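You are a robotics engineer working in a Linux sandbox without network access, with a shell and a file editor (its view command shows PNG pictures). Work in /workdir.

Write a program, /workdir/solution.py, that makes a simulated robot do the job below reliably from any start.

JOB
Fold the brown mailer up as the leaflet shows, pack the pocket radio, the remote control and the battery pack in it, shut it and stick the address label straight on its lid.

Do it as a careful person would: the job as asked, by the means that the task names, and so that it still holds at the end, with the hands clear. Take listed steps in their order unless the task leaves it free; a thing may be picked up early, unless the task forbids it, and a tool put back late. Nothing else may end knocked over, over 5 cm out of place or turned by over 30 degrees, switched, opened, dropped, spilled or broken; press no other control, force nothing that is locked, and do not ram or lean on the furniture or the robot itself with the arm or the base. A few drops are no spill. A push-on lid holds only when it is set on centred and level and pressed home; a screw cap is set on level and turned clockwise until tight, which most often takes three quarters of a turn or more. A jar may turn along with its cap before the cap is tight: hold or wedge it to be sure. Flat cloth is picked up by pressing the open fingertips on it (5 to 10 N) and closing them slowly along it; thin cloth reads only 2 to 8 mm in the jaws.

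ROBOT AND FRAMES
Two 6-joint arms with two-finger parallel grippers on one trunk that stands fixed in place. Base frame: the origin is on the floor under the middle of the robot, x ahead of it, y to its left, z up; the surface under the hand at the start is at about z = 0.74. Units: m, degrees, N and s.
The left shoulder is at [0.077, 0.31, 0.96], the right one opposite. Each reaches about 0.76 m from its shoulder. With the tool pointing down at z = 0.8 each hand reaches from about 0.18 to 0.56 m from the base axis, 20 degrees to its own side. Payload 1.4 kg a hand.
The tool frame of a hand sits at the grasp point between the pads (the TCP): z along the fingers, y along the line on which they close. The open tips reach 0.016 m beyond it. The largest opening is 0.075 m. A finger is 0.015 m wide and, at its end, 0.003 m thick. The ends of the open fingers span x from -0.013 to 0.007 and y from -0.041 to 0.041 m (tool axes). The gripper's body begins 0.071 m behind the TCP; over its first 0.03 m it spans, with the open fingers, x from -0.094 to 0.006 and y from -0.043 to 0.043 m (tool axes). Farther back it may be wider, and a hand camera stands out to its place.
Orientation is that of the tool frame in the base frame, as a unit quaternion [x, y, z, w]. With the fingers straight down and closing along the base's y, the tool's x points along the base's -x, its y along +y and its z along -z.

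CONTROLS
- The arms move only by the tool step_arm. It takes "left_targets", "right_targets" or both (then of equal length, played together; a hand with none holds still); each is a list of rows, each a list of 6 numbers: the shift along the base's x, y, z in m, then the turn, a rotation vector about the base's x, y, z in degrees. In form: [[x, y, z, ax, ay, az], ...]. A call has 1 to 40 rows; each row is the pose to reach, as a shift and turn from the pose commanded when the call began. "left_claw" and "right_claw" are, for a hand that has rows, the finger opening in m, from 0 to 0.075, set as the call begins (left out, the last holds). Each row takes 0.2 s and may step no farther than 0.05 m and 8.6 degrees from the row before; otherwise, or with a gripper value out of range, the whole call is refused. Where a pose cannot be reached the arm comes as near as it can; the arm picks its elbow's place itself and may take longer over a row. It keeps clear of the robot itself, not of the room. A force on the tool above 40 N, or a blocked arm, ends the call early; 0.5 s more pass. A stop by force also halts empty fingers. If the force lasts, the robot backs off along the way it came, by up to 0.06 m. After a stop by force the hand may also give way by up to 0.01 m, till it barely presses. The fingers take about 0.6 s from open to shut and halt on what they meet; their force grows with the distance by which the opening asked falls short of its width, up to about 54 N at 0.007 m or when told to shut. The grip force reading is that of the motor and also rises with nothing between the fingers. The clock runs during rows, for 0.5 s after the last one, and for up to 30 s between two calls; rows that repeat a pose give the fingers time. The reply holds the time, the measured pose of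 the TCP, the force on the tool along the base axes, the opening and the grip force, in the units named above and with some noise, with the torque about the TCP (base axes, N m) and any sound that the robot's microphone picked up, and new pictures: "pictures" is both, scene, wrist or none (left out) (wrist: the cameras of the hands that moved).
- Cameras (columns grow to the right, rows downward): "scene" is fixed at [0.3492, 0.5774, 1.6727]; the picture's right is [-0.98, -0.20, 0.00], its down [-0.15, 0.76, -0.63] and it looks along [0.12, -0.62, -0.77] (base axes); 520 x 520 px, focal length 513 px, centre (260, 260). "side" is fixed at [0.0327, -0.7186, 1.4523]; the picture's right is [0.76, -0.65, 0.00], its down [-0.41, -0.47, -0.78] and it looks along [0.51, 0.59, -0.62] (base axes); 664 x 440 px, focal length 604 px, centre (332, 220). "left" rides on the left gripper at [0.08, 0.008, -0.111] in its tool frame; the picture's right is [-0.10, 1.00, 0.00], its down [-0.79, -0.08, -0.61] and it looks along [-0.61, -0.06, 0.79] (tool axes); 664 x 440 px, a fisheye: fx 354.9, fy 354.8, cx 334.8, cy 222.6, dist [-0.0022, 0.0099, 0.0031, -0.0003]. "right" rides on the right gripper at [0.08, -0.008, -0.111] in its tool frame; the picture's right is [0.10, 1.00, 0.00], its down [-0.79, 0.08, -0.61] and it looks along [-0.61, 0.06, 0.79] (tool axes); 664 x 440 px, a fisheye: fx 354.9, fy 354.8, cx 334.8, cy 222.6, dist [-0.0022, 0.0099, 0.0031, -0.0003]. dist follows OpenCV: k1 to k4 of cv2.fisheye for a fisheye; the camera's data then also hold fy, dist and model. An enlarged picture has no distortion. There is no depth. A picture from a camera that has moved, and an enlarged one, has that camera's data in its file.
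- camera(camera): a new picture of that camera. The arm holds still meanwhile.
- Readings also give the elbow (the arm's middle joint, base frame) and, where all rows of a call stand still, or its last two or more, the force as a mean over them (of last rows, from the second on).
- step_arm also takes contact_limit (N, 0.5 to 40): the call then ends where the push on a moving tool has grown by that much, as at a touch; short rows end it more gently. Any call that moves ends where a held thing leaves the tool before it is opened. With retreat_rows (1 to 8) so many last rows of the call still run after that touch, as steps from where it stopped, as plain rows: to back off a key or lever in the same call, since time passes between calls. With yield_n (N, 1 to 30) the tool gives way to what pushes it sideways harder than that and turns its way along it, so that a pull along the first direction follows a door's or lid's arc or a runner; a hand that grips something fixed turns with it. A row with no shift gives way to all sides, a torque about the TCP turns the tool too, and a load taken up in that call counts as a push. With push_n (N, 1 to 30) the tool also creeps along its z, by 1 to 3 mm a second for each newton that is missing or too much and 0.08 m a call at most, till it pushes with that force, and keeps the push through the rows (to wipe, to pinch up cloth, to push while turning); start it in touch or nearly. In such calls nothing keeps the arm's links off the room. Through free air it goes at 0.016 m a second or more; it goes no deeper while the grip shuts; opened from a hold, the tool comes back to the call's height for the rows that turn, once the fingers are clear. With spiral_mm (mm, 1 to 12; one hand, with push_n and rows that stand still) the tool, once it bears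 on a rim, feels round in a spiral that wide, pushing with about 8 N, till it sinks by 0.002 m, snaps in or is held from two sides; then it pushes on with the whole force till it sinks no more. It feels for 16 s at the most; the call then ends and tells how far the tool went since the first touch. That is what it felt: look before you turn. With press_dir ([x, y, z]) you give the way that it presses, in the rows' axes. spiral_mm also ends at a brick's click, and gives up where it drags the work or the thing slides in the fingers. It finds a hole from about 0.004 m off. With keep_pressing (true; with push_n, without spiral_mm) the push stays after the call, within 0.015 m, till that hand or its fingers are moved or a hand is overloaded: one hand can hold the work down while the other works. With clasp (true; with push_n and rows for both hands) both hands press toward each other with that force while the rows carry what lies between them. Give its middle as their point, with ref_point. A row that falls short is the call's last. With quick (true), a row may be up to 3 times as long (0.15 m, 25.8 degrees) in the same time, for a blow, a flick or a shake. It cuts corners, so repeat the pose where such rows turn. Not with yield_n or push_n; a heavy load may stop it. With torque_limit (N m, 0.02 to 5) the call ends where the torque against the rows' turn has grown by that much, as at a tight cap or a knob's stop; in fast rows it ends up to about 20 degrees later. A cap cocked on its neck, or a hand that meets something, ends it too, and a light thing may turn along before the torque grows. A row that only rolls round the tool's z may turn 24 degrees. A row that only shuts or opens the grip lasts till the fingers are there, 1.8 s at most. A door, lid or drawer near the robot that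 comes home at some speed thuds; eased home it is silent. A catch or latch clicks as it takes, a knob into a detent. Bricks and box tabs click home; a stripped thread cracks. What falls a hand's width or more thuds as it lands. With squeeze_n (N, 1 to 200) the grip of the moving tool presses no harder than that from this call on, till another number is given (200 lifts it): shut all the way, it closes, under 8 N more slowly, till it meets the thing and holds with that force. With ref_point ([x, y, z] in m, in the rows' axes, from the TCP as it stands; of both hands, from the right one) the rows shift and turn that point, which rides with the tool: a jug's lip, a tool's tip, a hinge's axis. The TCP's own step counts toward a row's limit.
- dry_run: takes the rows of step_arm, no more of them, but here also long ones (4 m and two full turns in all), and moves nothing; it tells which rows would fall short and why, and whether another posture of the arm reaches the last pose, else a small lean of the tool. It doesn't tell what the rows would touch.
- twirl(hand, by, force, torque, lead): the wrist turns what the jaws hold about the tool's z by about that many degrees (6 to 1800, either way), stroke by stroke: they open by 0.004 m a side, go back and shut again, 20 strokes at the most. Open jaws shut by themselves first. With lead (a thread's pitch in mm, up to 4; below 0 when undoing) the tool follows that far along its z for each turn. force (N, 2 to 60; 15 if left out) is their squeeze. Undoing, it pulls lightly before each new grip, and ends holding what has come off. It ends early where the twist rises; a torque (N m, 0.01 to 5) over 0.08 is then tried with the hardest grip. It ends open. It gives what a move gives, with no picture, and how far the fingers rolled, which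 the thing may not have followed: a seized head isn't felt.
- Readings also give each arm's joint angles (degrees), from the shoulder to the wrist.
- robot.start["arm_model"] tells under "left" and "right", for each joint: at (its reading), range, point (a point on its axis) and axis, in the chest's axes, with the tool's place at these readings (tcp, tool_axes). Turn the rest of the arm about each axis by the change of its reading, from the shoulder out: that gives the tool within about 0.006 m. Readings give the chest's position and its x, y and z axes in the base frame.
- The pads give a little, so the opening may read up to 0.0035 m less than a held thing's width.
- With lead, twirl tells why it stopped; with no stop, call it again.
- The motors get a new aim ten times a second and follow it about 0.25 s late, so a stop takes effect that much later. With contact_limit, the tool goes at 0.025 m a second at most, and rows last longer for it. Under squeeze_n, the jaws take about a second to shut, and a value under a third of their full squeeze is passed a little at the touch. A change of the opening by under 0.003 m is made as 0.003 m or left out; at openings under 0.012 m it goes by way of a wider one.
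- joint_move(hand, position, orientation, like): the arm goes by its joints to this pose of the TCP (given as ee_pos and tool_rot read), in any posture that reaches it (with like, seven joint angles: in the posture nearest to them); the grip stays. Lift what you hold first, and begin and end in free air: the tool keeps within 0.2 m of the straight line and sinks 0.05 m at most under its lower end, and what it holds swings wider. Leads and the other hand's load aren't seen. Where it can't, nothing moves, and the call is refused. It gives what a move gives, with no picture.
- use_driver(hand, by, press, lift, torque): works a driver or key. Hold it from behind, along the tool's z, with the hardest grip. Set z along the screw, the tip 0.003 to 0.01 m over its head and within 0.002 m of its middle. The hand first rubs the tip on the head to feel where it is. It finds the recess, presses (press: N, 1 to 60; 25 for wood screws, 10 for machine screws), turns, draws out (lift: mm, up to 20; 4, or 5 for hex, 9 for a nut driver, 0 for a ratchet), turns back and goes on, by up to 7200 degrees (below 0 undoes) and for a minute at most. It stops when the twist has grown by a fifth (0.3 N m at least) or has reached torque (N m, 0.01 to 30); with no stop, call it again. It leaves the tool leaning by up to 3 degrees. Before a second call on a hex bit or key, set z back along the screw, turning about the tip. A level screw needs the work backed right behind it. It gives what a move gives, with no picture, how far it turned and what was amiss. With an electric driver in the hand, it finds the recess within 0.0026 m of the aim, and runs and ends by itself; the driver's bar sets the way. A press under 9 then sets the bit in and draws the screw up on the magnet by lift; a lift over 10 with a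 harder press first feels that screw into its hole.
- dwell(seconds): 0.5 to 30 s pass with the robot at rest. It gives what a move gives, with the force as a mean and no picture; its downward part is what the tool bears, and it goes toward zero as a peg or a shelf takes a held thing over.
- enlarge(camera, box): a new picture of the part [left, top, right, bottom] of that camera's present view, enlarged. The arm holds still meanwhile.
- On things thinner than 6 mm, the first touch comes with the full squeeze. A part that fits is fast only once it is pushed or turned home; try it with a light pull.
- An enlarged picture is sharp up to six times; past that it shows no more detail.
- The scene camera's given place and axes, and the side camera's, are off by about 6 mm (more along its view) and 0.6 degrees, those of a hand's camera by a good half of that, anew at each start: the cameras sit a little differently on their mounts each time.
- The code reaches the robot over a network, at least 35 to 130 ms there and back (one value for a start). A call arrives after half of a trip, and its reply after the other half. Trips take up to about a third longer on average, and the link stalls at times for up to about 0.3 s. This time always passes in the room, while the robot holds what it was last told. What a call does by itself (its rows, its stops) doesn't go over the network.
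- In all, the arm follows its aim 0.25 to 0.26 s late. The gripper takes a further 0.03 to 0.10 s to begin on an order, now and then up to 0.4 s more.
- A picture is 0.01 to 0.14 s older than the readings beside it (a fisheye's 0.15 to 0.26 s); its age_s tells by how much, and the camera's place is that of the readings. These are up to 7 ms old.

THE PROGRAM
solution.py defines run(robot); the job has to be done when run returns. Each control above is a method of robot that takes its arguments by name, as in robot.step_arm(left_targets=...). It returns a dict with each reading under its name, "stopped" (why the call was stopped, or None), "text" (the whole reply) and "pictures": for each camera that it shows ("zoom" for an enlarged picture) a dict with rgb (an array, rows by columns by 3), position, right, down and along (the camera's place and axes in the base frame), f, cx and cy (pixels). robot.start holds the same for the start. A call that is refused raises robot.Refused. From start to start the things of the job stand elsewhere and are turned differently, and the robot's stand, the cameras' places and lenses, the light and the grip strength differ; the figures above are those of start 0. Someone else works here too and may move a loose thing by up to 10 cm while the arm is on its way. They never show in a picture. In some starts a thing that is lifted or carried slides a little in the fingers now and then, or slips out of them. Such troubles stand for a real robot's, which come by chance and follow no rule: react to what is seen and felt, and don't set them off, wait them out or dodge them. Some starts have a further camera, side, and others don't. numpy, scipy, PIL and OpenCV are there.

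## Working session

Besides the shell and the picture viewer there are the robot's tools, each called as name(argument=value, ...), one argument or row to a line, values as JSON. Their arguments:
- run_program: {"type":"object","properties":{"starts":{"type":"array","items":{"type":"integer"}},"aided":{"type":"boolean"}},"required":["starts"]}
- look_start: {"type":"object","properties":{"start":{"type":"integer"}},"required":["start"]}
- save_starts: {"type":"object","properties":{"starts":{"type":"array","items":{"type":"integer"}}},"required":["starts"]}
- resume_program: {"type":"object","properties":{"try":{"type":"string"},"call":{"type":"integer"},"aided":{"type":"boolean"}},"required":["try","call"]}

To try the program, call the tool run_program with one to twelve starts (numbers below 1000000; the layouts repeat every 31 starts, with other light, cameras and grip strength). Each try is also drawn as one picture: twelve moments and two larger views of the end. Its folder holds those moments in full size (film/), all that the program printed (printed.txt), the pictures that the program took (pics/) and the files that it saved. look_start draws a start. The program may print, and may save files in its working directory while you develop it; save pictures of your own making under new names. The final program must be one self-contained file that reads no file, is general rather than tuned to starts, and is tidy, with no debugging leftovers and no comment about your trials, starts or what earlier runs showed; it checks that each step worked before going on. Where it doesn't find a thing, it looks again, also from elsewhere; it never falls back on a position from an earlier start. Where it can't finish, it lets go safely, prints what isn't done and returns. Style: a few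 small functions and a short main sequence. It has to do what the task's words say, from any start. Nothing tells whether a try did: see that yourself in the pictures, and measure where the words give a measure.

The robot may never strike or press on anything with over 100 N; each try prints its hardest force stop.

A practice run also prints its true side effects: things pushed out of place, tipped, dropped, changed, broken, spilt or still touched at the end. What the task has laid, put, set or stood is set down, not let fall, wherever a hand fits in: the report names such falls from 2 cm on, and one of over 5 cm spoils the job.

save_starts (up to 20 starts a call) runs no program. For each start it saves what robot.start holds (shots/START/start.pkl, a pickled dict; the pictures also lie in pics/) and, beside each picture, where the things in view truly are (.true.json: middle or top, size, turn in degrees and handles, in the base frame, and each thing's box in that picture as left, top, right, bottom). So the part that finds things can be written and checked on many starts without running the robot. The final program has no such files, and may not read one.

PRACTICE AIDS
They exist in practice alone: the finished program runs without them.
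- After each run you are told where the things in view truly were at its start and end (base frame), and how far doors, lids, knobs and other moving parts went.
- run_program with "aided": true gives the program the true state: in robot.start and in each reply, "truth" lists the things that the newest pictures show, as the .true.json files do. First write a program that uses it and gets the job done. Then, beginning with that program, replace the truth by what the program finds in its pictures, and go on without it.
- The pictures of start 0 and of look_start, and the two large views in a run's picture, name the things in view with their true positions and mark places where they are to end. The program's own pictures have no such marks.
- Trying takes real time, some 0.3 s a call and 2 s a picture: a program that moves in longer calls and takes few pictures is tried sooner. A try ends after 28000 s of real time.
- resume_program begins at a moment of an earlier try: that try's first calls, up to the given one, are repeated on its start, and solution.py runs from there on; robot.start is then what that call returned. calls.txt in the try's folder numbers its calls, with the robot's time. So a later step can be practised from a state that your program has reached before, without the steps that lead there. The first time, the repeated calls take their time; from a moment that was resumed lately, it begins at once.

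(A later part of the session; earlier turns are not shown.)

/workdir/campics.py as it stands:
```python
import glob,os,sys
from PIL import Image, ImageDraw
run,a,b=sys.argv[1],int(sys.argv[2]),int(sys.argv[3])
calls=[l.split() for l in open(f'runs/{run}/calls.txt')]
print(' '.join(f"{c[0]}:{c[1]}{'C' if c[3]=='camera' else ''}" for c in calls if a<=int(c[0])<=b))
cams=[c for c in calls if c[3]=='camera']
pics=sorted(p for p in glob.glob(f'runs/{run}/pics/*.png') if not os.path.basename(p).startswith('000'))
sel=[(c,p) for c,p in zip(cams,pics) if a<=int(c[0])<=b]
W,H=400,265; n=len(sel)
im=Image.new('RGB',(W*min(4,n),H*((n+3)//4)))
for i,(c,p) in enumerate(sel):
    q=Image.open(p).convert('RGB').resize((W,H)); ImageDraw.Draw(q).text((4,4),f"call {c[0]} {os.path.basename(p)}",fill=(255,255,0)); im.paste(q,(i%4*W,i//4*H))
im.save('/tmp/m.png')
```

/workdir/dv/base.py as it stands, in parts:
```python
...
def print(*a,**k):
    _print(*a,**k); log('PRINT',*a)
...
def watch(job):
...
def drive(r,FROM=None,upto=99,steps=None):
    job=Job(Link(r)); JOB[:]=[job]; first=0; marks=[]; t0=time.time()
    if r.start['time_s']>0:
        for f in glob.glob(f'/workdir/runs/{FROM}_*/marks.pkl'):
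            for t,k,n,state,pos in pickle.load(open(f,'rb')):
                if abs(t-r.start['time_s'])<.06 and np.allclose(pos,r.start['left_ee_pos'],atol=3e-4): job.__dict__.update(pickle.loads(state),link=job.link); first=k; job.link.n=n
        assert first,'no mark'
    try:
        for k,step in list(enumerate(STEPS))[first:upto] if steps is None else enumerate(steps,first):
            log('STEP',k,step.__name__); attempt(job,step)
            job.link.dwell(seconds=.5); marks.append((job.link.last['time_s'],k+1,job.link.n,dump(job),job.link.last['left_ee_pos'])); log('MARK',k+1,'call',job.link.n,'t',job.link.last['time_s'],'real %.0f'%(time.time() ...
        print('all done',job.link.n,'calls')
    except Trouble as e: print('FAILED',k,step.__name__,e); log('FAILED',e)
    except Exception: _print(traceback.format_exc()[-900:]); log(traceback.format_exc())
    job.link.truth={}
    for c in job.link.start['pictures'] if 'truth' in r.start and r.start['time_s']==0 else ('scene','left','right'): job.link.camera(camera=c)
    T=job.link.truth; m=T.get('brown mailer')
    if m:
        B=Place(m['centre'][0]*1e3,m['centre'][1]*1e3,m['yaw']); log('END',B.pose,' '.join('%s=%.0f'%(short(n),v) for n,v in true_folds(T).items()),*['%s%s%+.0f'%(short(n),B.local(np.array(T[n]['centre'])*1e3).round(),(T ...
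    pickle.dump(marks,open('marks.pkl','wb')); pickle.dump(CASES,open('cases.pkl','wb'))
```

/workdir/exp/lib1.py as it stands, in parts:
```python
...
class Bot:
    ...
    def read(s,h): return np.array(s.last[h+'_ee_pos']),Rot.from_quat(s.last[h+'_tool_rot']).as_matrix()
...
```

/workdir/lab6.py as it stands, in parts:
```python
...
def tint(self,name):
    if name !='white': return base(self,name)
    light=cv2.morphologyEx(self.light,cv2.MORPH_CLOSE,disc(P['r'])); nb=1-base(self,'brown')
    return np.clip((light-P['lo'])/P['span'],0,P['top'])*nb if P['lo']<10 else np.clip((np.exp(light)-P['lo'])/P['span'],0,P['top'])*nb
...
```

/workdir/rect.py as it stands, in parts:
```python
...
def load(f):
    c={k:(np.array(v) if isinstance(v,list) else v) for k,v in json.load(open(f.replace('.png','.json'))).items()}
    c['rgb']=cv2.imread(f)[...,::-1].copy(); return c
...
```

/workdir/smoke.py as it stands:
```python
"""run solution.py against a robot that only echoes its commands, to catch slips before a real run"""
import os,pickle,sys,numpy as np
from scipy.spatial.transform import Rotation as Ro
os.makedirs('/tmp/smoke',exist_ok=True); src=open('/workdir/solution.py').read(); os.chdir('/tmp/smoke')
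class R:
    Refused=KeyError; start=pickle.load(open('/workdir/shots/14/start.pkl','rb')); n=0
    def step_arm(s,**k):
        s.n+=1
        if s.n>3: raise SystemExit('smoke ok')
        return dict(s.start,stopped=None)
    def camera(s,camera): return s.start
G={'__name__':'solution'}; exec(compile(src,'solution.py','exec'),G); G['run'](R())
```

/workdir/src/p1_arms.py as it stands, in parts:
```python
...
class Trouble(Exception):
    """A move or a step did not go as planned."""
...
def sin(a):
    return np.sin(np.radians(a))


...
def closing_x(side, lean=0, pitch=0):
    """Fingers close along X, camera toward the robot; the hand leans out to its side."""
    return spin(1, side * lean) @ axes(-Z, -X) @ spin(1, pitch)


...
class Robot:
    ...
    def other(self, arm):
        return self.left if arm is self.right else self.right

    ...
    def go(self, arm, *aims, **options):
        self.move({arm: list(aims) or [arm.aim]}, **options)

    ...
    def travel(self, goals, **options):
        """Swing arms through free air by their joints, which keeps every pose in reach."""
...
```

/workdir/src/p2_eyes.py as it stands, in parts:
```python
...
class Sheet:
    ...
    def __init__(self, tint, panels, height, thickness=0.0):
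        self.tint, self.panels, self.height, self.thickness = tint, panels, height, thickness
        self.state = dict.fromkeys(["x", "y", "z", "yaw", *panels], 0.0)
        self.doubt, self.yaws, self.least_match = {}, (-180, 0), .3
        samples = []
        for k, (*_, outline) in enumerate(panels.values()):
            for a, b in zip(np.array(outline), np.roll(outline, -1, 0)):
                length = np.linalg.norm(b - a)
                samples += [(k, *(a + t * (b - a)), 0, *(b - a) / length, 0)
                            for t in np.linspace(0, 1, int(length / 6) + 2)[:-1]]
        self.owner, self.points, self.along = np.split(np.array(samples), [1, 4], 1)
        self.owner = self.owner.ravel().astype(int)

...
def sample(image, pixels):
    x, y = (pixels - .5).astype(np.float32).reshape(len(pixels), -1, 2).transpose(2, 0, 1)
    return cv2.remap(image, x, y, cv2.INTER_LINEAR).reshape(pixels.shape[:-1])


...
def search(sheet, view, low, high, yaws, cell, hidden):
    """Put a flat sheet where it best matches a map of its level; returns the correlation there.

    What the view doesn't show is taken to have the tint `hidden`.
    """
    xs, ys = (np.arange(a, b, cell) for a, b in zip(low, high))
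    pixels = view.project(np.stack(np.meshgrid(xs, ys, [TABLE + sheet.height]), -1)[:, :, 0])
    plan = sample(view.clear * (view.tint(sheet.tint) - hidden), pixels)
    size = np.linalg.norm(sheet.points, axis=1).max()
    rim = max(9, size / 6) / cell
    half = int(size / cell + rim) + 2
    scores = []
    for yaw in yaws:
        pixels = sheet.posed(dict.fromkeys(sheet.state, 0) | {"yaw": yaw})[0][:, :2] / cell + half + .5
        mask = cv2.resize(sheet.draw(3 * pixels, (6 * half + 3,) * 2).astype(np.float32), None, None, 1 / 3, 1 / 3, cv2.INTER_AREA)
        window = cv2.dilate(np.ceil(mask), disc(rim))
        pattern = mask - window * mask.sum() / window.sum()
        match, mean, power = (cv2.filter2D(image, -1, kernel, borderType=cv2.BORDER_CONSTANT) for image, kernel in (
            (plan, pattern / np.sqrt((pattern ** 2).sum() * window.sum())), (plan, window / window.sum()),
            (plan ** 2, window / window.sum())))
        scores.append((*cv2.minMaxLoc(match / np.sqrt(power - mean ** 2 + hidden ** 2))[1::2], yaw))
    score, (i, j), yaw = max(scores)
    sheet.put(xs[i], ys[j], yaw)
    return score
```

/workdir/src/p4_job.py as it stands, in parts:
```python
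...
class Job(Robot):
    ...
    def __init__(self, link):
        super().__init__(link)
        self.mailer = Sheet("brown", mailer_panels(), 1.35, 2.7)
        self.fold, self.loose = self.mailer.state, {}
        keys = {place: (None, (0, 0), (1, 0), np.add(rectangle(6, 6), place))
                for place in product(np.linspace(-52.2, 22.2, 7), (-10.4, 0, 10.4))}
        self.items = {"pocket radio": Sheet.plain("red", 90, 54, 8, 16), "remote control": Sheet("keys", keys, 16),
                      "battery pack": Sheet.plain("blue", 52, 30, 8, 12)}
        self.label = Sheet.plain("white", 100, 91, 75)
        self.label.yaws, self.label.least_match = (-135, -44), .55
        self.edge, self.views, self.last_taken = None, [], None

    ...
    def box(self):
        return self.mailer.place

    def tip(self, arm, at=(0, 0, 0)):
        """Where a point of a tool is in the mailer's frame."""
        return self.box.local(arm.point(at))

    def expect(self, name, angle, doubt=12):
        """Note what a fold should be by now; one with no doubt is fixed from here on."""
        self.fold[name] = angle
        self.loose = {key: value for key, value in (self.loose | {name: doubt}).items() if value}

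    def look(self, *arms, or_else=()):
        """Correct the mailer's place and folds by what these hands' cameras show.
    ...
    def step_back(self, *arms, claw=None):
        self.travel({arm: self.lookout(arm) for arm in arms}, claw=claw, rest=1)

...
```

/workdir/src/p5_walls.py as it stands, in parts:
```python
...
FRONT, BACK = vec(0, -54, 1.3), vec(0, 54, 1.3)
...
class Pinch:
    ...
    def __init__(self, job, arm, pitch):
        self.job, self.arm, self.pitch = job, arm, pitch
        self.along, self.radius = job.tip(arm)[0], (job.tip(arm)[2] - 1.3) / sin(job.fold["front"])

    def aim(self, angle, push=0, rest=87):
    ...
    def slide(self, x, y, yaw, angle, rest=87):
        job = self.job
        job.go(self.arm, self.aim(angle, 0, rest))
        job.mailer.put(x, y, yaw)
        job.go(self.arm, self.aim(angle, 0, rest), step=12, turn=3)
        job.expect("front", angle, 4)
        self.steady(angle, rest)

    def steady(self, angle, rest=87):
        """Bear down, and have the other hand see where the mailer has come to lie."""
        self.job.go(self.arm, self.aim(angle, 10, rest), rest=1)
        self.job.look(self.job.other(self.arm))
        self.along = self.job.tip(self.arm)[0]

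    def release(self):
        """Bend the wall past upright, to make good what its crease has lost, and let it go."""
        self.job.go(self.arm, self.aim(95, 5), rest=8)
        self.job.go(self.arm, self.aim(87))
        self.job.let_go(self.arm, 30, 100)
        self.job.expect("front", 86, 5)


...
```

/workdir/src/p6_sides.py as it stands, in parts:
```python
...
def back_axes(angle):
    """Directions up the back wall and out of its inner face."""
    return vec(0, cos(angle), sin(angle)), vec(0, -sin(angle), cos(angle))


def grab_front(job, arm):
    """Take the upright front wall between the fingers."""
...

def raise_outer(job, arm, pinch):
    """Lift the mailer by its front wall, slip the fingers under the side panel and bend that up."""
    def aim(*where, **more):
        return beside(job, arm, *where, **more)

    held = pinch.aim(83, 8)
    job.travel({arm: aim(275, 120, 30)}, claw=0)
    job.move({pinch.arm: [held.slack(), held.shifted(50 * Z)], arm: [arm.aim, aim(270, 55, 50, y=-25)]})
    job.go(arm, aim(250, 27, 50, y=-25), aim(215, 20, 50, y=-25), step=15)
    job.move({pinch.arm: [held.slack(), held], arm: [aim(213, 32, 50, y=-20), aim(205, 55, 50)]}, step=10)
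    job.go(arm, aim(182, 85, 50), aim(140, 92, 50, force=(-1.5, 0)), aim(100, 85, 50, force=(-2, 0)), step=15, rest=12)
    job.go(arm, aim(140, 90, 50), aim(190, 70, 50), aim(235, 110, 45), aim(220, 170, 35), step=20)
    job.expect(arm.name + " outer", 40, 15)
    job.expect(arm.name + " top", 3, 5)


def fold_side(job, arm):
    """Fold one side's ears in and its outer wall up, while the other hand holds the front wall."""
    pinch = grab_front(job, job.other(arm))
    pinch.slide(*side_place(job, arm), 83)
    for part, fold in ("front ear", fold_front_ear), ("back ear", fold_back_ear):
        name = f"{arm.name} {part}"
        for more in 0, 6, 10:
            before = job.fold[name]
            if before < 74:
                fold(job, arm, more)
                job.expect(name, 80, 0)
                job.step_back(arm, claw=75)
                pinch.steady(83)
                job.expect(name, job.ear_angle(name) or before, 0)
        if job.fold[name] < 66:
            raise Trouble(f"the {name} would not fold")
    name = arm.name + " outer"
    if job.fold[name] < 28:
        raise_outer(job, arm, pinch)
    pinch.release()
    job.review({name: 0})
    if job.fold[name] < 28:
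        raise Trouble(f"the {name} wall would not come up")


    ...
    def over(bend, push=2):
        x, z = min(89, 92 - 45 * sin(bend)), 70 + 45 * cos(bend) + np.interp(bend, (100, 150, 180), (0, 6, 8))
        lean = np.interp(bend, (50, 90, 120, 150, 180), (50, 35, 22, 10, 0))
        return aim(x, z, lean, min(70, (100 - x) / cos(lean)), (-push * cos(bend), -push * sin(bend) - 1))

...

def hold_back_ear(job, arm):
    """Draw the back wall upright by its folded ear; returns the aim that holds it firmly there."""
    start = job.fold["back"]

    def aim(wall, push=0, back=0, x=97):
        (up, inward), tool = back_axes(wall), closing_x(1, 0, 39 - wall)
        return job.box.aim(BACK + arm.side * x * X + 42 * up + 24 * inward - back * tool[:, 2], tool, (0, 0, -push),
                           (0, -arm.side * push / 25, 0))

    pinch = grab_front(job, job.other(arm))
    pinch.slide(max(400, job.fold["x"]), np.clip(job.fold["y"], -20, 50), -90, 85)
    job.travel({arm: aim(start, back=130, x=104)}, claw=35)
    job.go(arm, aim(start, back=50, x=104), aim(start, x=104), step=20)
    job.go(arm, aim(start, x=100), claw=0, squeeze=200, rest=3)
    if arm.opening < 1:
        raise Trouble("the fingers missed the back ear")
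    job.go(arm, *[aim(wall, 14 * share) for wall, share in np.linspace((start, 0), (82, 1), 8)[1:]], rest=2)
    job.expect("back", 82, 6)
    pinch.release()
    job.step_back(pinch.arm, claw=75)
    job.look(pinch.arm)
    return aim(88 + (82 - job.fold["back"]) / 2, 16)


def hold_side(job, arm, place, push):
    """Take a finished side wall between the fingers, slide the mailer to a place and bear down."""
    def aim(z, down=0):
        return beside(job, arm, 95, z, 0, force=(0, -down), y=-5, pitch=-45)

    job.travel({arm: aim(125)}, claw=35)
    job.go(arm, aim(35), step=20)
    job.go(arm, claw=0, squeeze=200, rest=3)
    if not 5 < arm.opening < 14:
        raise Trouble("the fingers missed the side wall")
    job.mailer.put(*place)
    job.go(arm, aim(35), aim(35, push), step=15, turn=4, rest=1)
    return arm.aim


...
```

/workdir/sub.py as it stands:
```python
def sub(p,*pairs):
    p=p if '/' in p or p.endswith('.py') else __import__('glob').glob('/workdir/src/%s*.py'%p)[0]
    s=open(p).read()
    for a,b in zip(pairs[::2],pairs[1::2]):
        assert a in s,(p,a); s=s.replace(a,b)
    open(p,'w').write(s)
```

```bash
cd /workdir; cp -r src src_156; python3 - <<'E'
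from sub import sub
sub('p2','self.doubt, self.yaws, self.least_match = {}, (-180, 0), .3','self.doubt, self.yaws, self.least_match, self.least_print = {}, (-180, 0), .3, -1')
sub('p2','''    size = np.linalg.norm(sheet.points, axis=1).max()
    rim''','''    printed = cv2.blur(sample(view.clear * view.tint("keys"), pixels), (25, 25)) > sheet.least_print
    size = np.linalg.norm(sheet.points, axis=1).max()
    rim''')
sub('p2','cv2.minMaxLoc(match /','cv2.minMaxLoc(printed * match /')
sub('p2','''    What the view doesn't show is taken to have the tint `hidden`.
''','''    What the view doesn't show is taken to have the tint `hidden`; a printed sheet must have print at its middle.
''')
sub('p4','self.label.yaws, self.label.least_match = (-135, -44), .55','self.label.yaws, self.label.least_match, self.label.least_print = (-135, -44), .45, .12')
sub('p5','''        self.along, self.radius = job.tip(arm)[0], (job.tip(arm)[2] - 1.3) / sin(job.fold["front"])
''','''        self.along, self.radius = job.tip(arm)[0], self.height()

    def height(self):
        """How far up the wall the fingertips are by now; it may have slipped between them."""
        return (self.job.tip(self.arm)[2] - 1.3) / sin(self.job.fold["front"])
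''')
sub('p5','''        self.job.go(self.arm, self.aim(angle, 10, rest), rest=1)
''','''        self.radius = min(self.radius, self.height() + 4)
        self.job.go(self.arm, self.aim(angle, 10, rest), rest=1)
''')
old=open('src/p6_sides.py').read()
a=old.index('def hold_back_ear'); b=old.index('def hold_side')
old=old[:a]+'''def hold_back_ear(job, arm):
    """Hold the back wall upright, and let the other hand go free; returns the aim that holds it firmly."""
    pinch = grab_front(job, job.other(arm))
    draw_back_wall(job, arm, pinch)
    pinch.release()
    job.step_back(pinch.arm, claw=75)
    job.look(pinch.arm)
    return ear_hold(job, arm, 88 + (82 - job.fold["back"]) / 2, 16)


'''+old[b:]
a=old.index('def fold_side')
old=old[:a]+'''def ear_hold(job, arm, wall, push=0, back=0, x=97):
    """Aim for the fingers round a folded back ear, with the back wall at that angle."""
    (up, inward), tool = back_axes(wall), closing_x(1, 0, 39 - wall)
    return job.box.aim(BACK + arm.side * x * X + 42 * up + 24 * inward - back * tool[:, 2], tool, (0, 0, -push),
                       (0, -arm.side * push / 25, 0))


def draw_back_wall(job, arm, pinch):
    """Draw the back wall nearly upright by its folded ear."""
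    start, aim = job.fold["back"], partial(ear_hold, job, arm)
    pinch.slide(max(400, job.fold["x"]), arm.side * np.clip(arm.side * job.fold["y"], -20, 50), -90, 85)
    job.travel({arm: aim(start, back=130, x=104)}, claw=35)
    job.go(arm, aim(start, back=50, x=104), aim(start, x=104), step=20)
    job.go(arm, aim(start, x=100), claw=0, squeeze=200, rest=3)
    if arm.opening < 1:
        raise Trouble("the fingers missed the back ear")
    job.go(arm, *[aim(wall, 14 * share) for wall, share in np.linspace((start, 0), (82, 1), 8)[1:]], rest=2)
    job.expect("back", 82, 6)


def renew_back_crease(job, arm, pinch):
    """Hold a sagging back wall upright for a while, or the lid's weight would tip the mailer over."""
    aim = partial(ear_hold, job, arm)
    draw_back_wall(job, arm, pinch)
    job.go(arm, aim(94, 16), rest=20)
    job.go(arm, *map(aim, np.linspace(85, 45, 6)))
    job.go(arm, aim(45, back=50, x=104), aim(45, back=130, x=104), claw=35, step=20)
    job.expect("back", 44, 6)


'''+old[a:]
old=old.replace('''        raise_outer(job, arm, pinch)
    pinch.release()''','''        raise_outer(job, arm, pinch)
    if job.fold["back"] < 41:
        renew_back_crease(job, arm, pinch)
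    pinch.release()''')
open('src/p6_sides.py','w').write(old)
E
./b; python3 smoke.py | tail -3; cat runs/156_start1038/printed.txt; python3 campics.py 156_start1038 470 600 | tail -c 600
```

```text
1931 solution.py
press_label: stopped in row 3 (left hand): the force on the tool passed its limit at 40 N (the readings are from after the stop); the commanded pose is now the measured one
the mailer is folded, packed, shut and labelled
470:800.6 471:805.0 472:805.0C 473:807.8 474:813.6 475:815.5 476:817.7 477:819.1 478:820.6 479:823.4 480:823.5C 481:823.5C 482:826.5 483:835.1 484:836.2 485:837.2 486:838.6 487:839.7 488:841.1 489:843.9 490:843.9C 491:844.0C 492:846.8 493:855.4 494:864.0 495:872.6 496:877.4 497:879.0 498:881.8 499:881.9C 500:882.0C 501:882.2Csmoke ok
```

```bash
cd /workdir; grep MARK runs/158_start1050/log.txt; cat > dv/w.py <<'E'
_fbe=fold_back_ear
def fold_back_ear(job,arm,more):
    _fbe(job,arm,more)
    def aim(a,gap=3):
        up,inw=back_axes(a); return job.box.aim(BACK+arm.side*55*X+72*up+gap*inw,closing_x(arm.side,20,-35))
    job.travel({arm:aim(47,60)}); job.go(arm,*[aim(a) for a in (50,40,30,20,14)],step=8,rest=8); watch(job)
    job.go(arm,aim(40),aim(47,60),step=15); watch(job)
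def run(r):
    WATCH.update({'renew_back_crease'}); CAMS[:]=['scene','side']; AT[:]=[]
    drive(r,FROM='158',upto=6)
E
./b w
```

```text
MARK 1 call 36 t 44.9 real 42 pics 21
MARK 2 call 140 t 231.8 real 179 pics 37
MARK 3 call 175 t 300.3 real 240 pics 42
MARK 4 call 238 t 373.1 real 320 pics 75
2049 solution.py
```

resume_program(
  try="158_start1050",
  call=140,
  aided=true,
)

```text
start 1050: the program crashed; ended at 232 s after 0 calls; force stops 0; side effects: none; picture: runs/163_start1050/film.png
truly, at the start (base frame, m): brown mailer middle [0.314, 0.035, 0.741], turned -102.0 degrees; pocket radio middle [0.297, 0.339, 0.748], turned -110.0 degrees; brown mailer inside top [0.318, 0.034, 0.743], turned -102.0 degrees; remote control middle [0.382, 0.385, 0.748], turned -90.0 degrees; battery pack middle [0.446, 0.337, 0.748], turned -91.0 degrees; address label middle [0.393, -0.326, 0.815], turned -84.0 degrees; brown mailer front wall middle [0.228, 0.053, 0.741], turned to 0.0 degrees (shut 90.0, open 0.0); brown mailer right outer wall middle [0.286, -0.095, 0.741], turned to -0.0 degrees (shut 90.0, open 0.0); brown mailer right front ear middle [0.204, -0.063, 0.741], turned to -0.0 degrees (shut 90.0, open 0.0); brown mailer right wall top middle [0.278, -0.131, 0.741], turned to 0.0 degrees (shut 90.0, open 0.0); brown mailer back wall middle [0.4, 0.016, 0.741], turned to -0.0 degrees (shut 90.0, open 0.0); brown mailer right back ear middle [0.373, -0.1, 0.741], turned to 0.0 degrees (shut 90.0, open 0.0); brown mailer left inner wall middle [0.358, 0.237, 0.741], turned to 0.0 degrees (shut 90.0, open 0.0); brown mailer left wall top middle [0.35, 0.201, 0.741], turned to 0.0 degrees (shut 90.0, open 0.0); brown mailer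 right inner wall middle [0.27, -0.167, 0.741], turned to 0.0 degrees (shut 90.0, open 0.0); brown mailer left front ear middle [0.254, 0.169, 0.741], turned to -0.0 degrees (shut 90.0, open 0.0)
truly, at the end (base frame, m): brown mailer middle [0.386, 0.0, 0.741], turned -92.0 degrees; pocket radio middle [0.297, 0.339, 0.748], turned -110.0 degrees; brown mailer inside top [0.39, 0.0, 0.743], turned -92.0 degrees; remote control middle [0.382, 0.385, 0.748], turned -90.0 degrees; battery pack middle [0.446, 0.337, 0.748], turned -91.0 degrees; address label middle [0.393, -0.326, 0.815], turned -84.0 degrees; brown mailer right front ear middle [0.316, -0.111, 0.775], turned to -38.3 degrees (shut 90.0, open 0.0); brown mailer left front ear middle [0.322, 0.115, 0.775], turned to -41.4 degrees (shut 90.0, open 0.0); brown mailer right inner wall middle [0.38, -0.206, 0.742], turned to -0.1 degrees (shut 90.0, open 0.0); brown mailer right wall top middle [0.381, -0.169, 0.742], turned to -0.1 degrees (shut 90.0, open 0.0); brown mailer left inner wall middle [0.393, 0.207, 0.742], turned to 0.0 degrees (shut 90.0, open 0.0); brown mailer left wall top middle [0.392, 0.17, 0.742], turned to 0.1 degrees (shut 90.0, open 0.0); brown mailer right outer wall middle [0.382, -0.132, 0.742], turned to 0.1 degrees (shut 90.0, open 0.0); brown mailer left outer wall middle [0.39, 0.133, 0.742], turned to 0.0 degrees (shut 90.0, open 0.0); brown mailer right back ear middle [0.458, -0.121, 0.766], turned to 0.2 degrees (shut 90.0, open 0.0); brown mailer left back ear middle [0.465, 0.117, 0.766], turned to 1.1 degrees (shut 90.0, open 0.0)
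truly, parts that move: brown mailer front wall turns from 90 (shut) to 0 (open) degrees: 0 at the start, -2.6 to 160.2 on the way, 94 at the end; brown mailer right outer wall turns from 90 (shut) to 0 (open) degrees: -0 at the start, -0 to 0.5 on the way, 0.1 at the end; brown mailer right front ear turns from 90 (shut) to 0 (open) degrees: -0 at the start, -68.8 to 0.1 on the way, -38.3 at the end; brown mailer right wall top turns from 90 (shut) to 0 (open) degrees: 0 at the start, -0.1 to 0.1 on the way, -0.1 at the end; brown mailer back wall turns from 90 (shut) to 0 (open) degrees: -0 at the start, -0.2 to 109.8 on the way, 49.1 at the end; brown mailer right back ear turns from 90 (shut) to 0 (open) degrees: 0 at the start, 0 to 0.2 on the way, 0.2 at the end; brown mailer left inner wall turns from 90 (shut) to 0 (open) degrees: 0 at the start, 0 to 0 on the way, 0 at the end; brown mailer left wall top turns from 90 (shut) to 0 (open) degrees: 0 at the start, 0 to 0.1 on the way, 0.1 at the end
Traceback (most recent call last):
  File "solution.py", line 2049, in run
    drive(r,FROM='158',upto=6)
    ~~~~~^^^^^^^^^^^^^^^^^^^^^
  File "solution.py", line 2026, in drive
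    assert first,'no mark'
           ^^^^^
AssertionError: no mark
```

```bash
cd /workdir; ./b; W=200 ./lg 163; grep -A1 "renew" runs/163_start1050/log.txt | grep -v "^--\|LOOK" | sed 's/<[a-z_]*:[0-9]*//g; s/  */ /g; s/\[ /[/g; s/ \]/]/g' | cut -c1-120 | head -60
```

```text
1931 solution.py
```

```bash
cd /workdir; sed -n 137,143p runs/158_start1050/calls.txt; ls runs/158_start1050; python3 -c "
import pickle
for m in pickle.load(open('runs/158_start1050/marks.pkl','rb')): print(m[0],m[1],m[2],m[4])"
```

```text
137 230.0 s step_arm
138 230.1 s camera
139 230.2 s camera
140 231.8 s dwell
141 235.2 s step_arm
142 236.7 s step_arm
143 238.3 s step_arm
calls.txt
cases.pkl
film
film.png
log.txt
marks.pkl
pics
printed.txt
solution.py
44.9 1 36 [0.2687, 0.2772, 0.9268]
231.8 2 140 [0.3574, 0.2017, 0.9029]
300.3 3 175 [0.3665, 0.1937, 0.9038]
373.1 4 238 [0.3576, 0.2561, 0.9026]
```

```bash
cd /workdir; sed -i "s/abs(t-r.start\['time_s'\])<.06 and np.allclose(pos,r.start\['left_ee_pos'\],atol=3e-4)/abs(t-r.start['time_s'])<1.5 and np.allclose(pos,r.start['left_ee_pos'],atol=4e-3)/; s/assert first,'no mark'/assert first,('no mark',r.start['time_s'],r.start['left_ee_pos'],glob.glob('\/workdir\/runs\/158*\/*'))/" dv/base.py; ./b w
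```

```text
2049 solution.py
```

resume_program(
  try="158_start1050",
  call=140,
  aided=true,
)

```text
start 1050: the program ran to its end; ended at 345 s after 59 calls; force stops 0; side effects: none; picture: runs/164_start1050/film.png
truly, at the start (base frame, m): brown mailer middle [0.314, 0.035, 0.741], turned -102.0 degrees; pocket radio middle [0.297, 0.339, 0.748], turned -110.0 degrees; brown mailer inside top [0.318, 0.034, 0.743], turned -102.0 degrees; remote control middle [0.382, 0.385, 0.748], turned -90.0 degrees; battery pack middle [0.446, 0.337, 0.748], turned -91.0 degrees; address label middle [0.393, -0.326, 0.815], turned -84.0 degrees; brown mailer front wall middle [0.228, 0.053, 0.741], turned to 0.0 degrees (shut 90.0, open 0.0); brown mailer right outer wall middle [0.286, -0.095, 0.741], turned to -0.0 degrees (shut 90.0, open 0.0); brown mailer right front ear middle [0.204, -0.063, 0.741], turned to -0.0 degrees (shut 90.0, open 0.0); brown mailer right wall top middle [0.278, -0.131, 0.741], turned to 0.0 degrees (shut 90.0, open 0.0); brown mailer back wall middle [0.4, 0.016, 0.741], turned to -0.0 degrees (shut 90.0, open 0.0); brown mailer right back ear middle [0.373, -0.1, 0.741], turned to 0.0 degrees (shut 90.0, open 0.0); brown mailer left inner wall middle [0.358, 0.237, 0.741], turned to 0.0 degrees (shut 90.0, open 0.0); brown mailer left wall top middle [0.35, 0.201, 0.741], turned to 0.0 degrees (shut 90.0, open 0.0); brown mailer right inner wall middle [0.27, -0.167, 0.741], turned to 0.0 degrees (shut 90.0, open 0.0); brown mailer left front ear middle [0.254, 0.169, 0.741], turned to -0.0 degrees (shut 90.0, open 0.0)
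truly, at the end (base frame, m): brown mailer middle [0.375, -0.012, 0.768], turned -89.0 degrees; pocket radio middle [0.297, 0.339, 0.748], turned -110.0 degrees; brown mailer inside top [0.379, -0.012, 0.768], turned -89.0 degrees; remote control middle [0.382, 0.385, 0.748], turned -90.0 degrees; battery pack middle [0.446, 0.337, 0.748], turned -91.0 degrees; address label middle [0.393, -0.326, 0.815], turned -84.0 degrees; brown mailer left inner wall middle [0.408, 0.168, 0.83], turned to 1.2 degrees (shut 90.0, open 0.0); brown mailer right front ear middle [0.324, -0.127, 0.831], turned to -38.2 degrees (shut 90.0, open 0.0); brown mailer left wall top middle [0.396, 0.141, 0.809], turned to 1.2 degrees (shut 90.0, open 0.0); brown mailer right inner wall middle [0.378, -0.219, 0.77], turned to 0.2 degrees (shut 90.0, open 0.0); brown mailer right wall top middle [0.378, -0.182, 0.769], turned to 0.3 degrees (shut 90.0, open 0.0); brown mailer left front ear middle [0.359, 0.083, 0.82], turned to 88.2 degrees (shut 90.0, open 0.0); brown mailer right outer wall middle [0.377, -0.145, 0.769], turned to 0.3 degrees (shut 90.0, open 0.0); brown mailer left outer wall middle [0.384, 0.112, 0.787], turned to 40.6 degrees (shut 90.0, open 0.0); label feeder middle [0.431, -0.322, 0.777], turned -84.0 degrees; brown mailer left back ear middle [0.453, 0.088, 0.765], turned to 80.6 degrees (shut 90.0, open 0.0)
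truly, parts that move: brown mailer front wall turns from 90 (shut) to 0 (open) degrees: 0 at the start, 0 to 94 on the way, 76.4 at the end; brown mailer right outer wall turns from 90 (shut) to 0 (open) degrees: -0 at the start, -0 to 0.8 on the way, 0.3 at the end; brown mailer right front ear turns from 90 (shut) to 0 (open) degrees: -0 at the start, -38.3 to -0 on the way, -38.2 at the end; brown mailer right wall top turns from 90 (shut) to 0 (open) degrees: 0 at the start, -0.1 to 0.4 on the way, 0.3 at the end; brown mailer back wall turns from 90 (shut) to 0 (open) degrees: -0 at the start, -0 to 49.1 on the way, 29.5 at the end; brown mailer right back ear turns from 90 (shut) to 0 (open) degrees: 0 at the start, 0 to 0.2 on the way, 0.2 at the end; brown mailer left inner wall turns from 90 (shut) to 0 (open) degrees: 0 at the start, 0 to 11.7 on the way, 1.2 at the end; brown mailer left wall top turns from 90 (shut) to 0 (open) degrees: 0 at the start, 0 to 12.4 on the way, 1.2 at the end
fold_left: the left arm can't reach [511.  98. 910.]
fold_left: the mailer does not look as it should
fold_left: the mailer does not look as it should
fold_left: the mailer does not look as it should
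fold_left: the mailer does not look as it should
FAILED 2 fold_left fold_left failed
```

```bash
cd /workdir; ./b; W=200 ./lg 164; grep -A1 "renew" runs/164_start1050/log.txt | grep -v "^--\|LOOK" | sed 's/<[a-z_]*:[0-9]*//g; s/  */ /g; s/\[ /[/g; s/ \]/]/g' | cut -c1-120 | head -60
```

```text
1931 solution.py
STEP 2 fold_left
LOOK 0 #147 steady:1068<slide:1062<fold_side:1313 m0.95 [395. 0.1 -90.] > [395.8 0.5 -90.3] err [0.8 0.5 -0.3] fr=83>82(83) ba=51>50(49) Lfrea=-38>-38(-41) Rfrea=-36>-36(-38)
LOOK 1 #154 steady:1068<fold_side:1322 m0.93 [395.8 0.5 -90.3] > [398.4 -0.6 -91.4] err [0.4 0.4 0.6] fr=82>80(83) ba=50>51(49) Lfrea=80>80(88) Rfrea=-36>-36(-38)
EAR left front ear 87 88.3
LOOK 2 #166 steady:1068<fold_side:1322 m0.94 [398.4 -0.6 -91.4] > [400.2 0. -91.6] err [1.2 1. 0.4] fr=80>79(83) ba=51>28(25) Lfrea=87>87(88) Rfrea=-36>-36(-38) Lbaea=80>80(?)
EAR left back ear 81 None
LOOK 3 #179 steady:1068<slide:1062<draw_back_wall:1290<renew_back_crease:1303<fold_side:1330 m0.93 [400.2 0. -90.] > [404. -3.6 -91.1] err [3. 0.4 -0.1] fr=85>85(85) ba=28>30(28) Lfrea=87>87(88) Rfrea
PRINT fold_left: the left arm can't reach [511. 98. 910.]
LOOK 4 #187 m0.45 [404. -3.6 -91.1] > [404. -3.6 -91.1] err [29. 8.4 -2.1] fr=85>85(?) ba=30>30(?) Lfrea=87>87(88) Rfrea=-36>-36(-38) Lbaea=81>81(81) Lou=42>42(41) Lto=3>3(1)
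PRINT fold_left: the mailer does not look as it should
LOOK 5 #190 m0.44 [404. -3.6 -91.1] > [404. -3.6 -91.1] err [29. 8.4 -2.1] fr=85>85(?) ba=30>30(?) Lfrea=87>87(88) Rfrea=-36>-36(-38) Lbaea=81>81(81) Lou=42>42(41) Lto=3>3(1)
PRINT fold_left: the mailer does not look as it should
LOOK 6 #193 m0.45 [404. -3.6 -91.1] > [404. -3.6 -91.1] err [29. 8.4 -2.1] fr=85>85(?) ba=30>30(?) Lfrea=87>87(88) Rfrea=-36>-36(-38) Lbaea=81>81(81) Lou=42>42(41) Lto=3>3(1)
PRINT fold_left: the mailer does not look as it should
LOOK 7 #196 m0.45 [404. -3.6 -91.1] > [404. -3.6 -91.1] err [29. 8.4 -2.1] fr=85>85(?) ba=30>30(?) Lfrea=87>87(88) Rfrea=-36>-36(-38) Lbaea=81>81(81) Lou=42>42(41) Lto=3>3(1)
PRINT fold_left: the mailer does not look as it should
PRINT FAILED 2 fold_left fold_left failed
FAILED fold_left failed
END [375. -12. -89.] Lin=1 Rfrea=-38 Lto=1 Rin=0 Rto=0 Lfrea=88 Rou=0 Lou=41 Lbaea=81 adla[314. 13. 75.]+5 pora[-352. -72. 8.]-21 reco[-397. 14. 8.]-1 bapa[-348. 77. 8.]-2
 #173 t299 slide:1058 R[58 -57 34]>[61 -58 36] o2.2 f[-1 1 -3] s4 
 W fr=84 ba=28 [-1. 6. 0.]
 #175 t300 slide:1060 R[58 -57 34]>[60 -58 35] o2.2 f[-1 1 -2] s3 
 W fr=85 ba=28 [-1. 4. 1.]
 #177 t301 steady:1067 R[58 -57 34]>[60 -59 34] o2.2 f[-1 1 -12] s13 
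 W fr=85 ba=28 [-1. 4. 1.]
PRINT fold_left: the left arm can't reach [511. 98. 910.]
```

```bash
cd /workdir; python3 - <<'E'
from sub import sub
sub('p6','closing_x(1, 0, 39 - wall)','closing_x(1, 0, 39 - max(wall, 47))')
sub('p6','''    job.go(arm, aim(start, x=100), claw=0, squeeze=200, rest=3)
''','''    if start < 41:      # the hand can't tilt so far; in a light grip the ear turns between the pads
        job.go(arm, aim(start, x=100), claw=0, squeeze=10, rest=7)
        job.go(arm, aim(55)._replace(axes=arm.aim.axes), step=4, rest=2)
        start = 47
    job.go(arm, aim(start, x=100), claw=0, squeeze=200, rest=3)
''')
E
./b w
```

```text
2053 solution.py
```

resume_program(
  try="158_start1050",
  call=140,
  aided=true,
)

```text
start 1050: the program ran to its end; ended at 373 s after 79 calls; force stops 0; side effects: none; picture: runs/165_start1050/film.png
truly, at the start (base frame, m): brown mailer middle [0.314, 0.035, 0.741], turned -102.0 degrees; pocket radio middle [0.297, 0.339, 0.748], turned -110.0 degrees; brown mailer inside top [0.318, 0.034, 0.743], turned -102.0 degrees; remote control middle [0.382, 0.385, 0.748], turned -90.0 degrees; battery pack middle [0.446, 0.337, 0.748], turned -91.0 degrees; address label middle [0.393, -0.326, 0.815], turned -84.0 degrees; brown mailer front wall middle [0.228, 0.053, 0.741], turned to 0.0 degrees (shut 90.0, open 0.0); brown mailer right outer wall middle [0.286, -0.095, 0.741], turned to -0.0 degrees (shut 90.0, open 0.0); brown mailer right front ear middle [0.204, -0.063, 0.741], turned to -0.0 degrees (shut 90.0, open 0.0); brown mailer right wall top middle [0.278, -0.131, 0.741], turned to 0.0 degrees (shut 90.0, open 0.0); brown mailer back wall middle [0.4, 0.016, 0.741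], turned to -0.0 degrees (shut 90.0, open 0.0); brown mailer right back ear middle [0.373, -0.1, 0.741], turned to 0.0 degrees (shut 90.0, open 0.0); brown mailer left inner wall middle [0.358, 0.237, 0.741], turned to 0.0 degrees (shut 90.0, open 0.0); brown mailer left wall top middle [0.35, 0.201, 0.741], turned to 0.0 degrees (shut 90.0, open 0.0); brown mailer right inner wall middle [0.27, -0.167, 0.741], turned to 0.0 degrees (shut 90.0, open 0.0); brown mailer left front ear middle [0.254, 0.169, 0.741], turned to -0.0 degrees (shut 90.0, open 0.0)
truly, at the end (base frame, m): brown mailer middle [0.385, -0.005, 0.768], turned -95.0 degrees; pocket radio middle [0.297, 0.339, 0.748], turned -110.0 degrees; brown mailer inside top [0.389, -0.006, 0.767], turned -95.0 degrees; remote control middle [0.382, 0.385, 0.748], turned -90.0 degrees; battery pack middle [0.446, 0.337, 0.748], turned -91.0 degrees; address label middle [0.393, -0.326, 0.815], turned -84.0 degrees; brown mailer left inner wall middle [0.437, 0.17, 0.83], turned to 1.2 degrees (shut 90.0, open 0.0); brown mailer right front ear middle [0.327, -0.114, 0.83], turned to -38.2 degrees (shut 90.0, open 0.0); brown mailer left wall top middle [0.423, 0.144, 0.809], turned to 1.2 degrees (shut 90.0, open 0.0); brown mailer right inner wall middle [0.366, -0.211, 0.77], turned to 0.7 degrees (shut 90.0, open 0.0); brown mailer right wall top middle [0.369, -0.174, 0.769], turned to 0.8 degrees (shut 90.0, open 0.0); brown mailer left front ear middle [0.382, 0.091, 0.815], turned to 88.2 degrees (shut 90.0, open 0.0); brown mailer left outer wall middle [0.408, 0.117, 0.787], turned to 40.8 degrees (shut 90.0, open 0.0); brown mailer right outer wall middle [0.373, -0.137, 0.768], turned to 0.2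 degrees (shut 90.0, open 0.0); label feeder middle [0.431, -0.322, 0.777], turned -84.0 degrees; brown mailer right back ear middle [0.453, -0.131, 0.742], turned to 0.2 degrees (shut 90.0, open 0.0)
truly, parts that move: brown mailer front wall turns from 90 (shut) to 0 (open) degrees: 0 at the start, 0 to 94 on the way, 84 at the end; brown mailer right outer wall turns from 90 (shut) to 0 (open) degrees: -0 at the start, -0 to 1.3 on the way, 0.2 at the end; brown mailer right front ear turns from 90 (shut) to 0 (open) degrees: -0 at the start, -38.3 to -0 on the way, -38.2 at the end; brown mailer right wall top turns from 90 (shut) to 0 (open) degrees: 0 at the start, -0.1 to 0.9 on the way, 0.8 at the end; brown mailer back wall turns from 90 (shut) to 0 (open) degrees: -0 at the start, -0 to 78.4 on the way, 27.2 at the end; brown mailer right back ear turns from 90 (shut) to 0 (open) degrees: 0 at the start, 0 to 0.2 on the way, 0.2 at the end; brown mailer left inner wall turns from 90 (shut) to 0 (open) degrees: 0 at the start, -0.3 to 11.7 on the way, 1.2 at the end; brown mailer left wall top turns from 90 (shut) to 0 (open) degrees: 0 at the start, -0.4 to 12.4 on the way, 1.2 at the end
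fold_left: the mailer does not look as it should
fold_left: the mailer does not look as it should
fold_left: the mailer does not look as it should
fold_left: the mailer does not look as it should
fold_left: the mailer does not look as it should
FAILED 2 fold_left fold_left failed
```

```bash
cd /workdir; ./b; W=150 ./lg 165 | sed -E 's/ [a-z_]+:[0-9]+(<[a-z_]+:[0-9]+)*//'; grep -A1 "renew" runs/165_start1050/log.txt | grep -v "^--\|LOOK" | sed 's/<[a-z_]*:[0-9]*//g; s/  */ /g; s/\[ /[/g; s/ \]/]/g' | cut -c1-100 | head -60
```

```text
1935 solution.py
STEP 2 fold_left
LOOK 0 #147 m0.95 [395. 0.1 -90.] > [395.7 0.2 -90.2] err [0.7 0.2 -0.2] fr=83>82(83) ba=51>50(49) Lfrea=-38>-38
LOOK 1 #154 m0.97 [395.7 0.2 -90.2] > [399.1 -0.9 -91.6] err [1.1 1.1 0.4] fr=82>80(83) ba=50>51(49) Lfrea=80>80(88) Rfrea=
EAR left front ear 84 88.3
LOOK 2 #166 m0.96 [399.1 -0.9 -91.6] > [401.2 -0.9 -92.] err [2.2 1.1 -0.] fr=80>80(83) ba=51>27(25) Lfrea=84>84(88) Rfrea=
EAR left back ear 84 None
LOOK 3 #179 m0.94 [401.2 -0.9 -90.] > [405.2 -4.8 -91.2] err [4.2 0.2
LOOK 4 #204 m0.44 [405.2 -4.8 -91.2] > [405.2 -4.8 -91.2] err [20.2 0.2 3.8] fr=86>86(?) ba=44>44(?) Lfrea=84>84(88) Rfrea=-36>-36(-38)
PRINT fold_left: the mailer does not look as it should
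LOOK 5 #207 m0.46 [405.2 -4.8 -91.2] > [405.2 -4.8 -91.2] err [20.2 0.2 3.8] fr=86>86(?) ba=44>44(?) Lfrea=84>84(88) Rfrea=-36>-36(-38) Lbaea=84>84(?)
PRINT fold_left: the mailer does not look as it should
LOOK 6 #210 m0.46 [405.2 -4.8 -91.2] > [405.2 -4.8 -91.2] err [20.2 0.2 3.8] fr=86>86(?) ba=44>44(?) Lfrea=84>84(88) Rfrea=-36>-36(-38) Lbaea=84>84(?)
PRINT fold_left: the mailer does not look as it should
LOOK 7 #213 m0.46 [405.2 -4.8 -91.2] > [405.2 -4.8 -91.2] err [20.2 0.2 3.8] fr=86>86(?) ba=44>44(?) Lfrea=84>84(88) Rfrea=-36>-36(-38) Lbaea=84>84(?)
PRINT fold_left: the mailer does not look as it should
LOOK 8 #216 m0.46 [405.2 -4.8 -91.2] > [405.2 -4.8 -91.2] err [20.2 0.2 3.8] fr=86>86(?) ba=44>44(?) Lfrea=84>84(88) Rfrea=-36>-36(-38) Lbaea=84>84(?)
PRINT fold_left: the mailer does not look as it should
PRINT FAILED 2 fold_left fold_left failed
FAILED fold_left failed
END [385. -5. -95.] Lin=1 Rfrea=-38 Lto=1 Rin=1 Rto=1 Lfrea=88 Lou=41 Rou=0 Rbaea=0 adla[319. 36. 75.]+11 pora[-335. -118. 8.]-15 reco[-388. -37. 8.]+
 #173 t299 slide:1058 R[58 -57 34]>[61 -58 34] o2.2 f[-2 1 -2] s5 
 W fr=85 ba=27 [-2. 7. 1.]
 #175 t300 slide:1060 R[58 -57 34]>[60 -58 35] o2.2 f[-1 1 -2] s3 
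 W fr=85 ba=28 [0. 4. 1.]
 #177 t301 steady:1067 R[58 -57 34]>[60 -59 34] o2.2 f[-1 1 -12] s13 
 W fr=85 ba=28 [0. 4. 1.]
 #180 t303 draw_back_wall:1291 L[-104 62 171]>[-104 62 171] o34.9 f[0 0 0] s7 other s12
 W fr=85 ba=28 [4. 0. -0.]
 #182 t305 draw_back_wall:1292 L[-104 80 42]>[-104 80 44] o34.9 f[0 0 -1] s5 other s12
 W fr=85 Lou=42 ba=28 [4. 0. -0.]
 #184 t307 draw_back_wall:1294 L[-100 80 42]>[-99 79 42] o2.3 f[0 0 0] s5 other s11
 W fr=85 Lou=42 ba=27 [4. -1. -1.]
 #186 t310 draw_back_wall:1295 L[-97 58 49]>[-99 73 47] o2.5 f[0 -4 3] s5 other s13
 W fr=88 Lou=42 ba=29 [5. -1. -1.]
 #188 t311 draw_back_wall:1297 L[-100 65 48]>[-99 74 49] o2.0 f[-1 -2 1] s4 other s12
 W fr=89 Lou=42 ba=26 [5. -1. -1.]
 #190 t313 draw_back_wall:1300 L[-97 36 46]>[-100 42 46] o2.2 f[-4 -10 -7] s11 other s12
 W Lou=42 fr=86 ba=66 [5. -1. -1.]
 #192 t318 renew_back_crease:1308 L[-97 27 42]>[-100 30 43] o2.2 f[-4 -7 -17] s15 other s12
 W Lou=42 fr=85 ba=78 [5. -1. -1.]
 #194 t322 renew_back_crease:1309 L[-97 67 48]>[-98 73 48] o2.0 f[-1 -2 2] s7 other s12
 W fr=89 Lou=42 ba=25 [5. -1. -1.]
 #196 t324 renew_back_crease:1310 L[-104 49 177]>[-103 48 176] o34.9 f[0 0 1] s3 other s12
 W fr=85 ba=27 [5. -1. -1.]
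```

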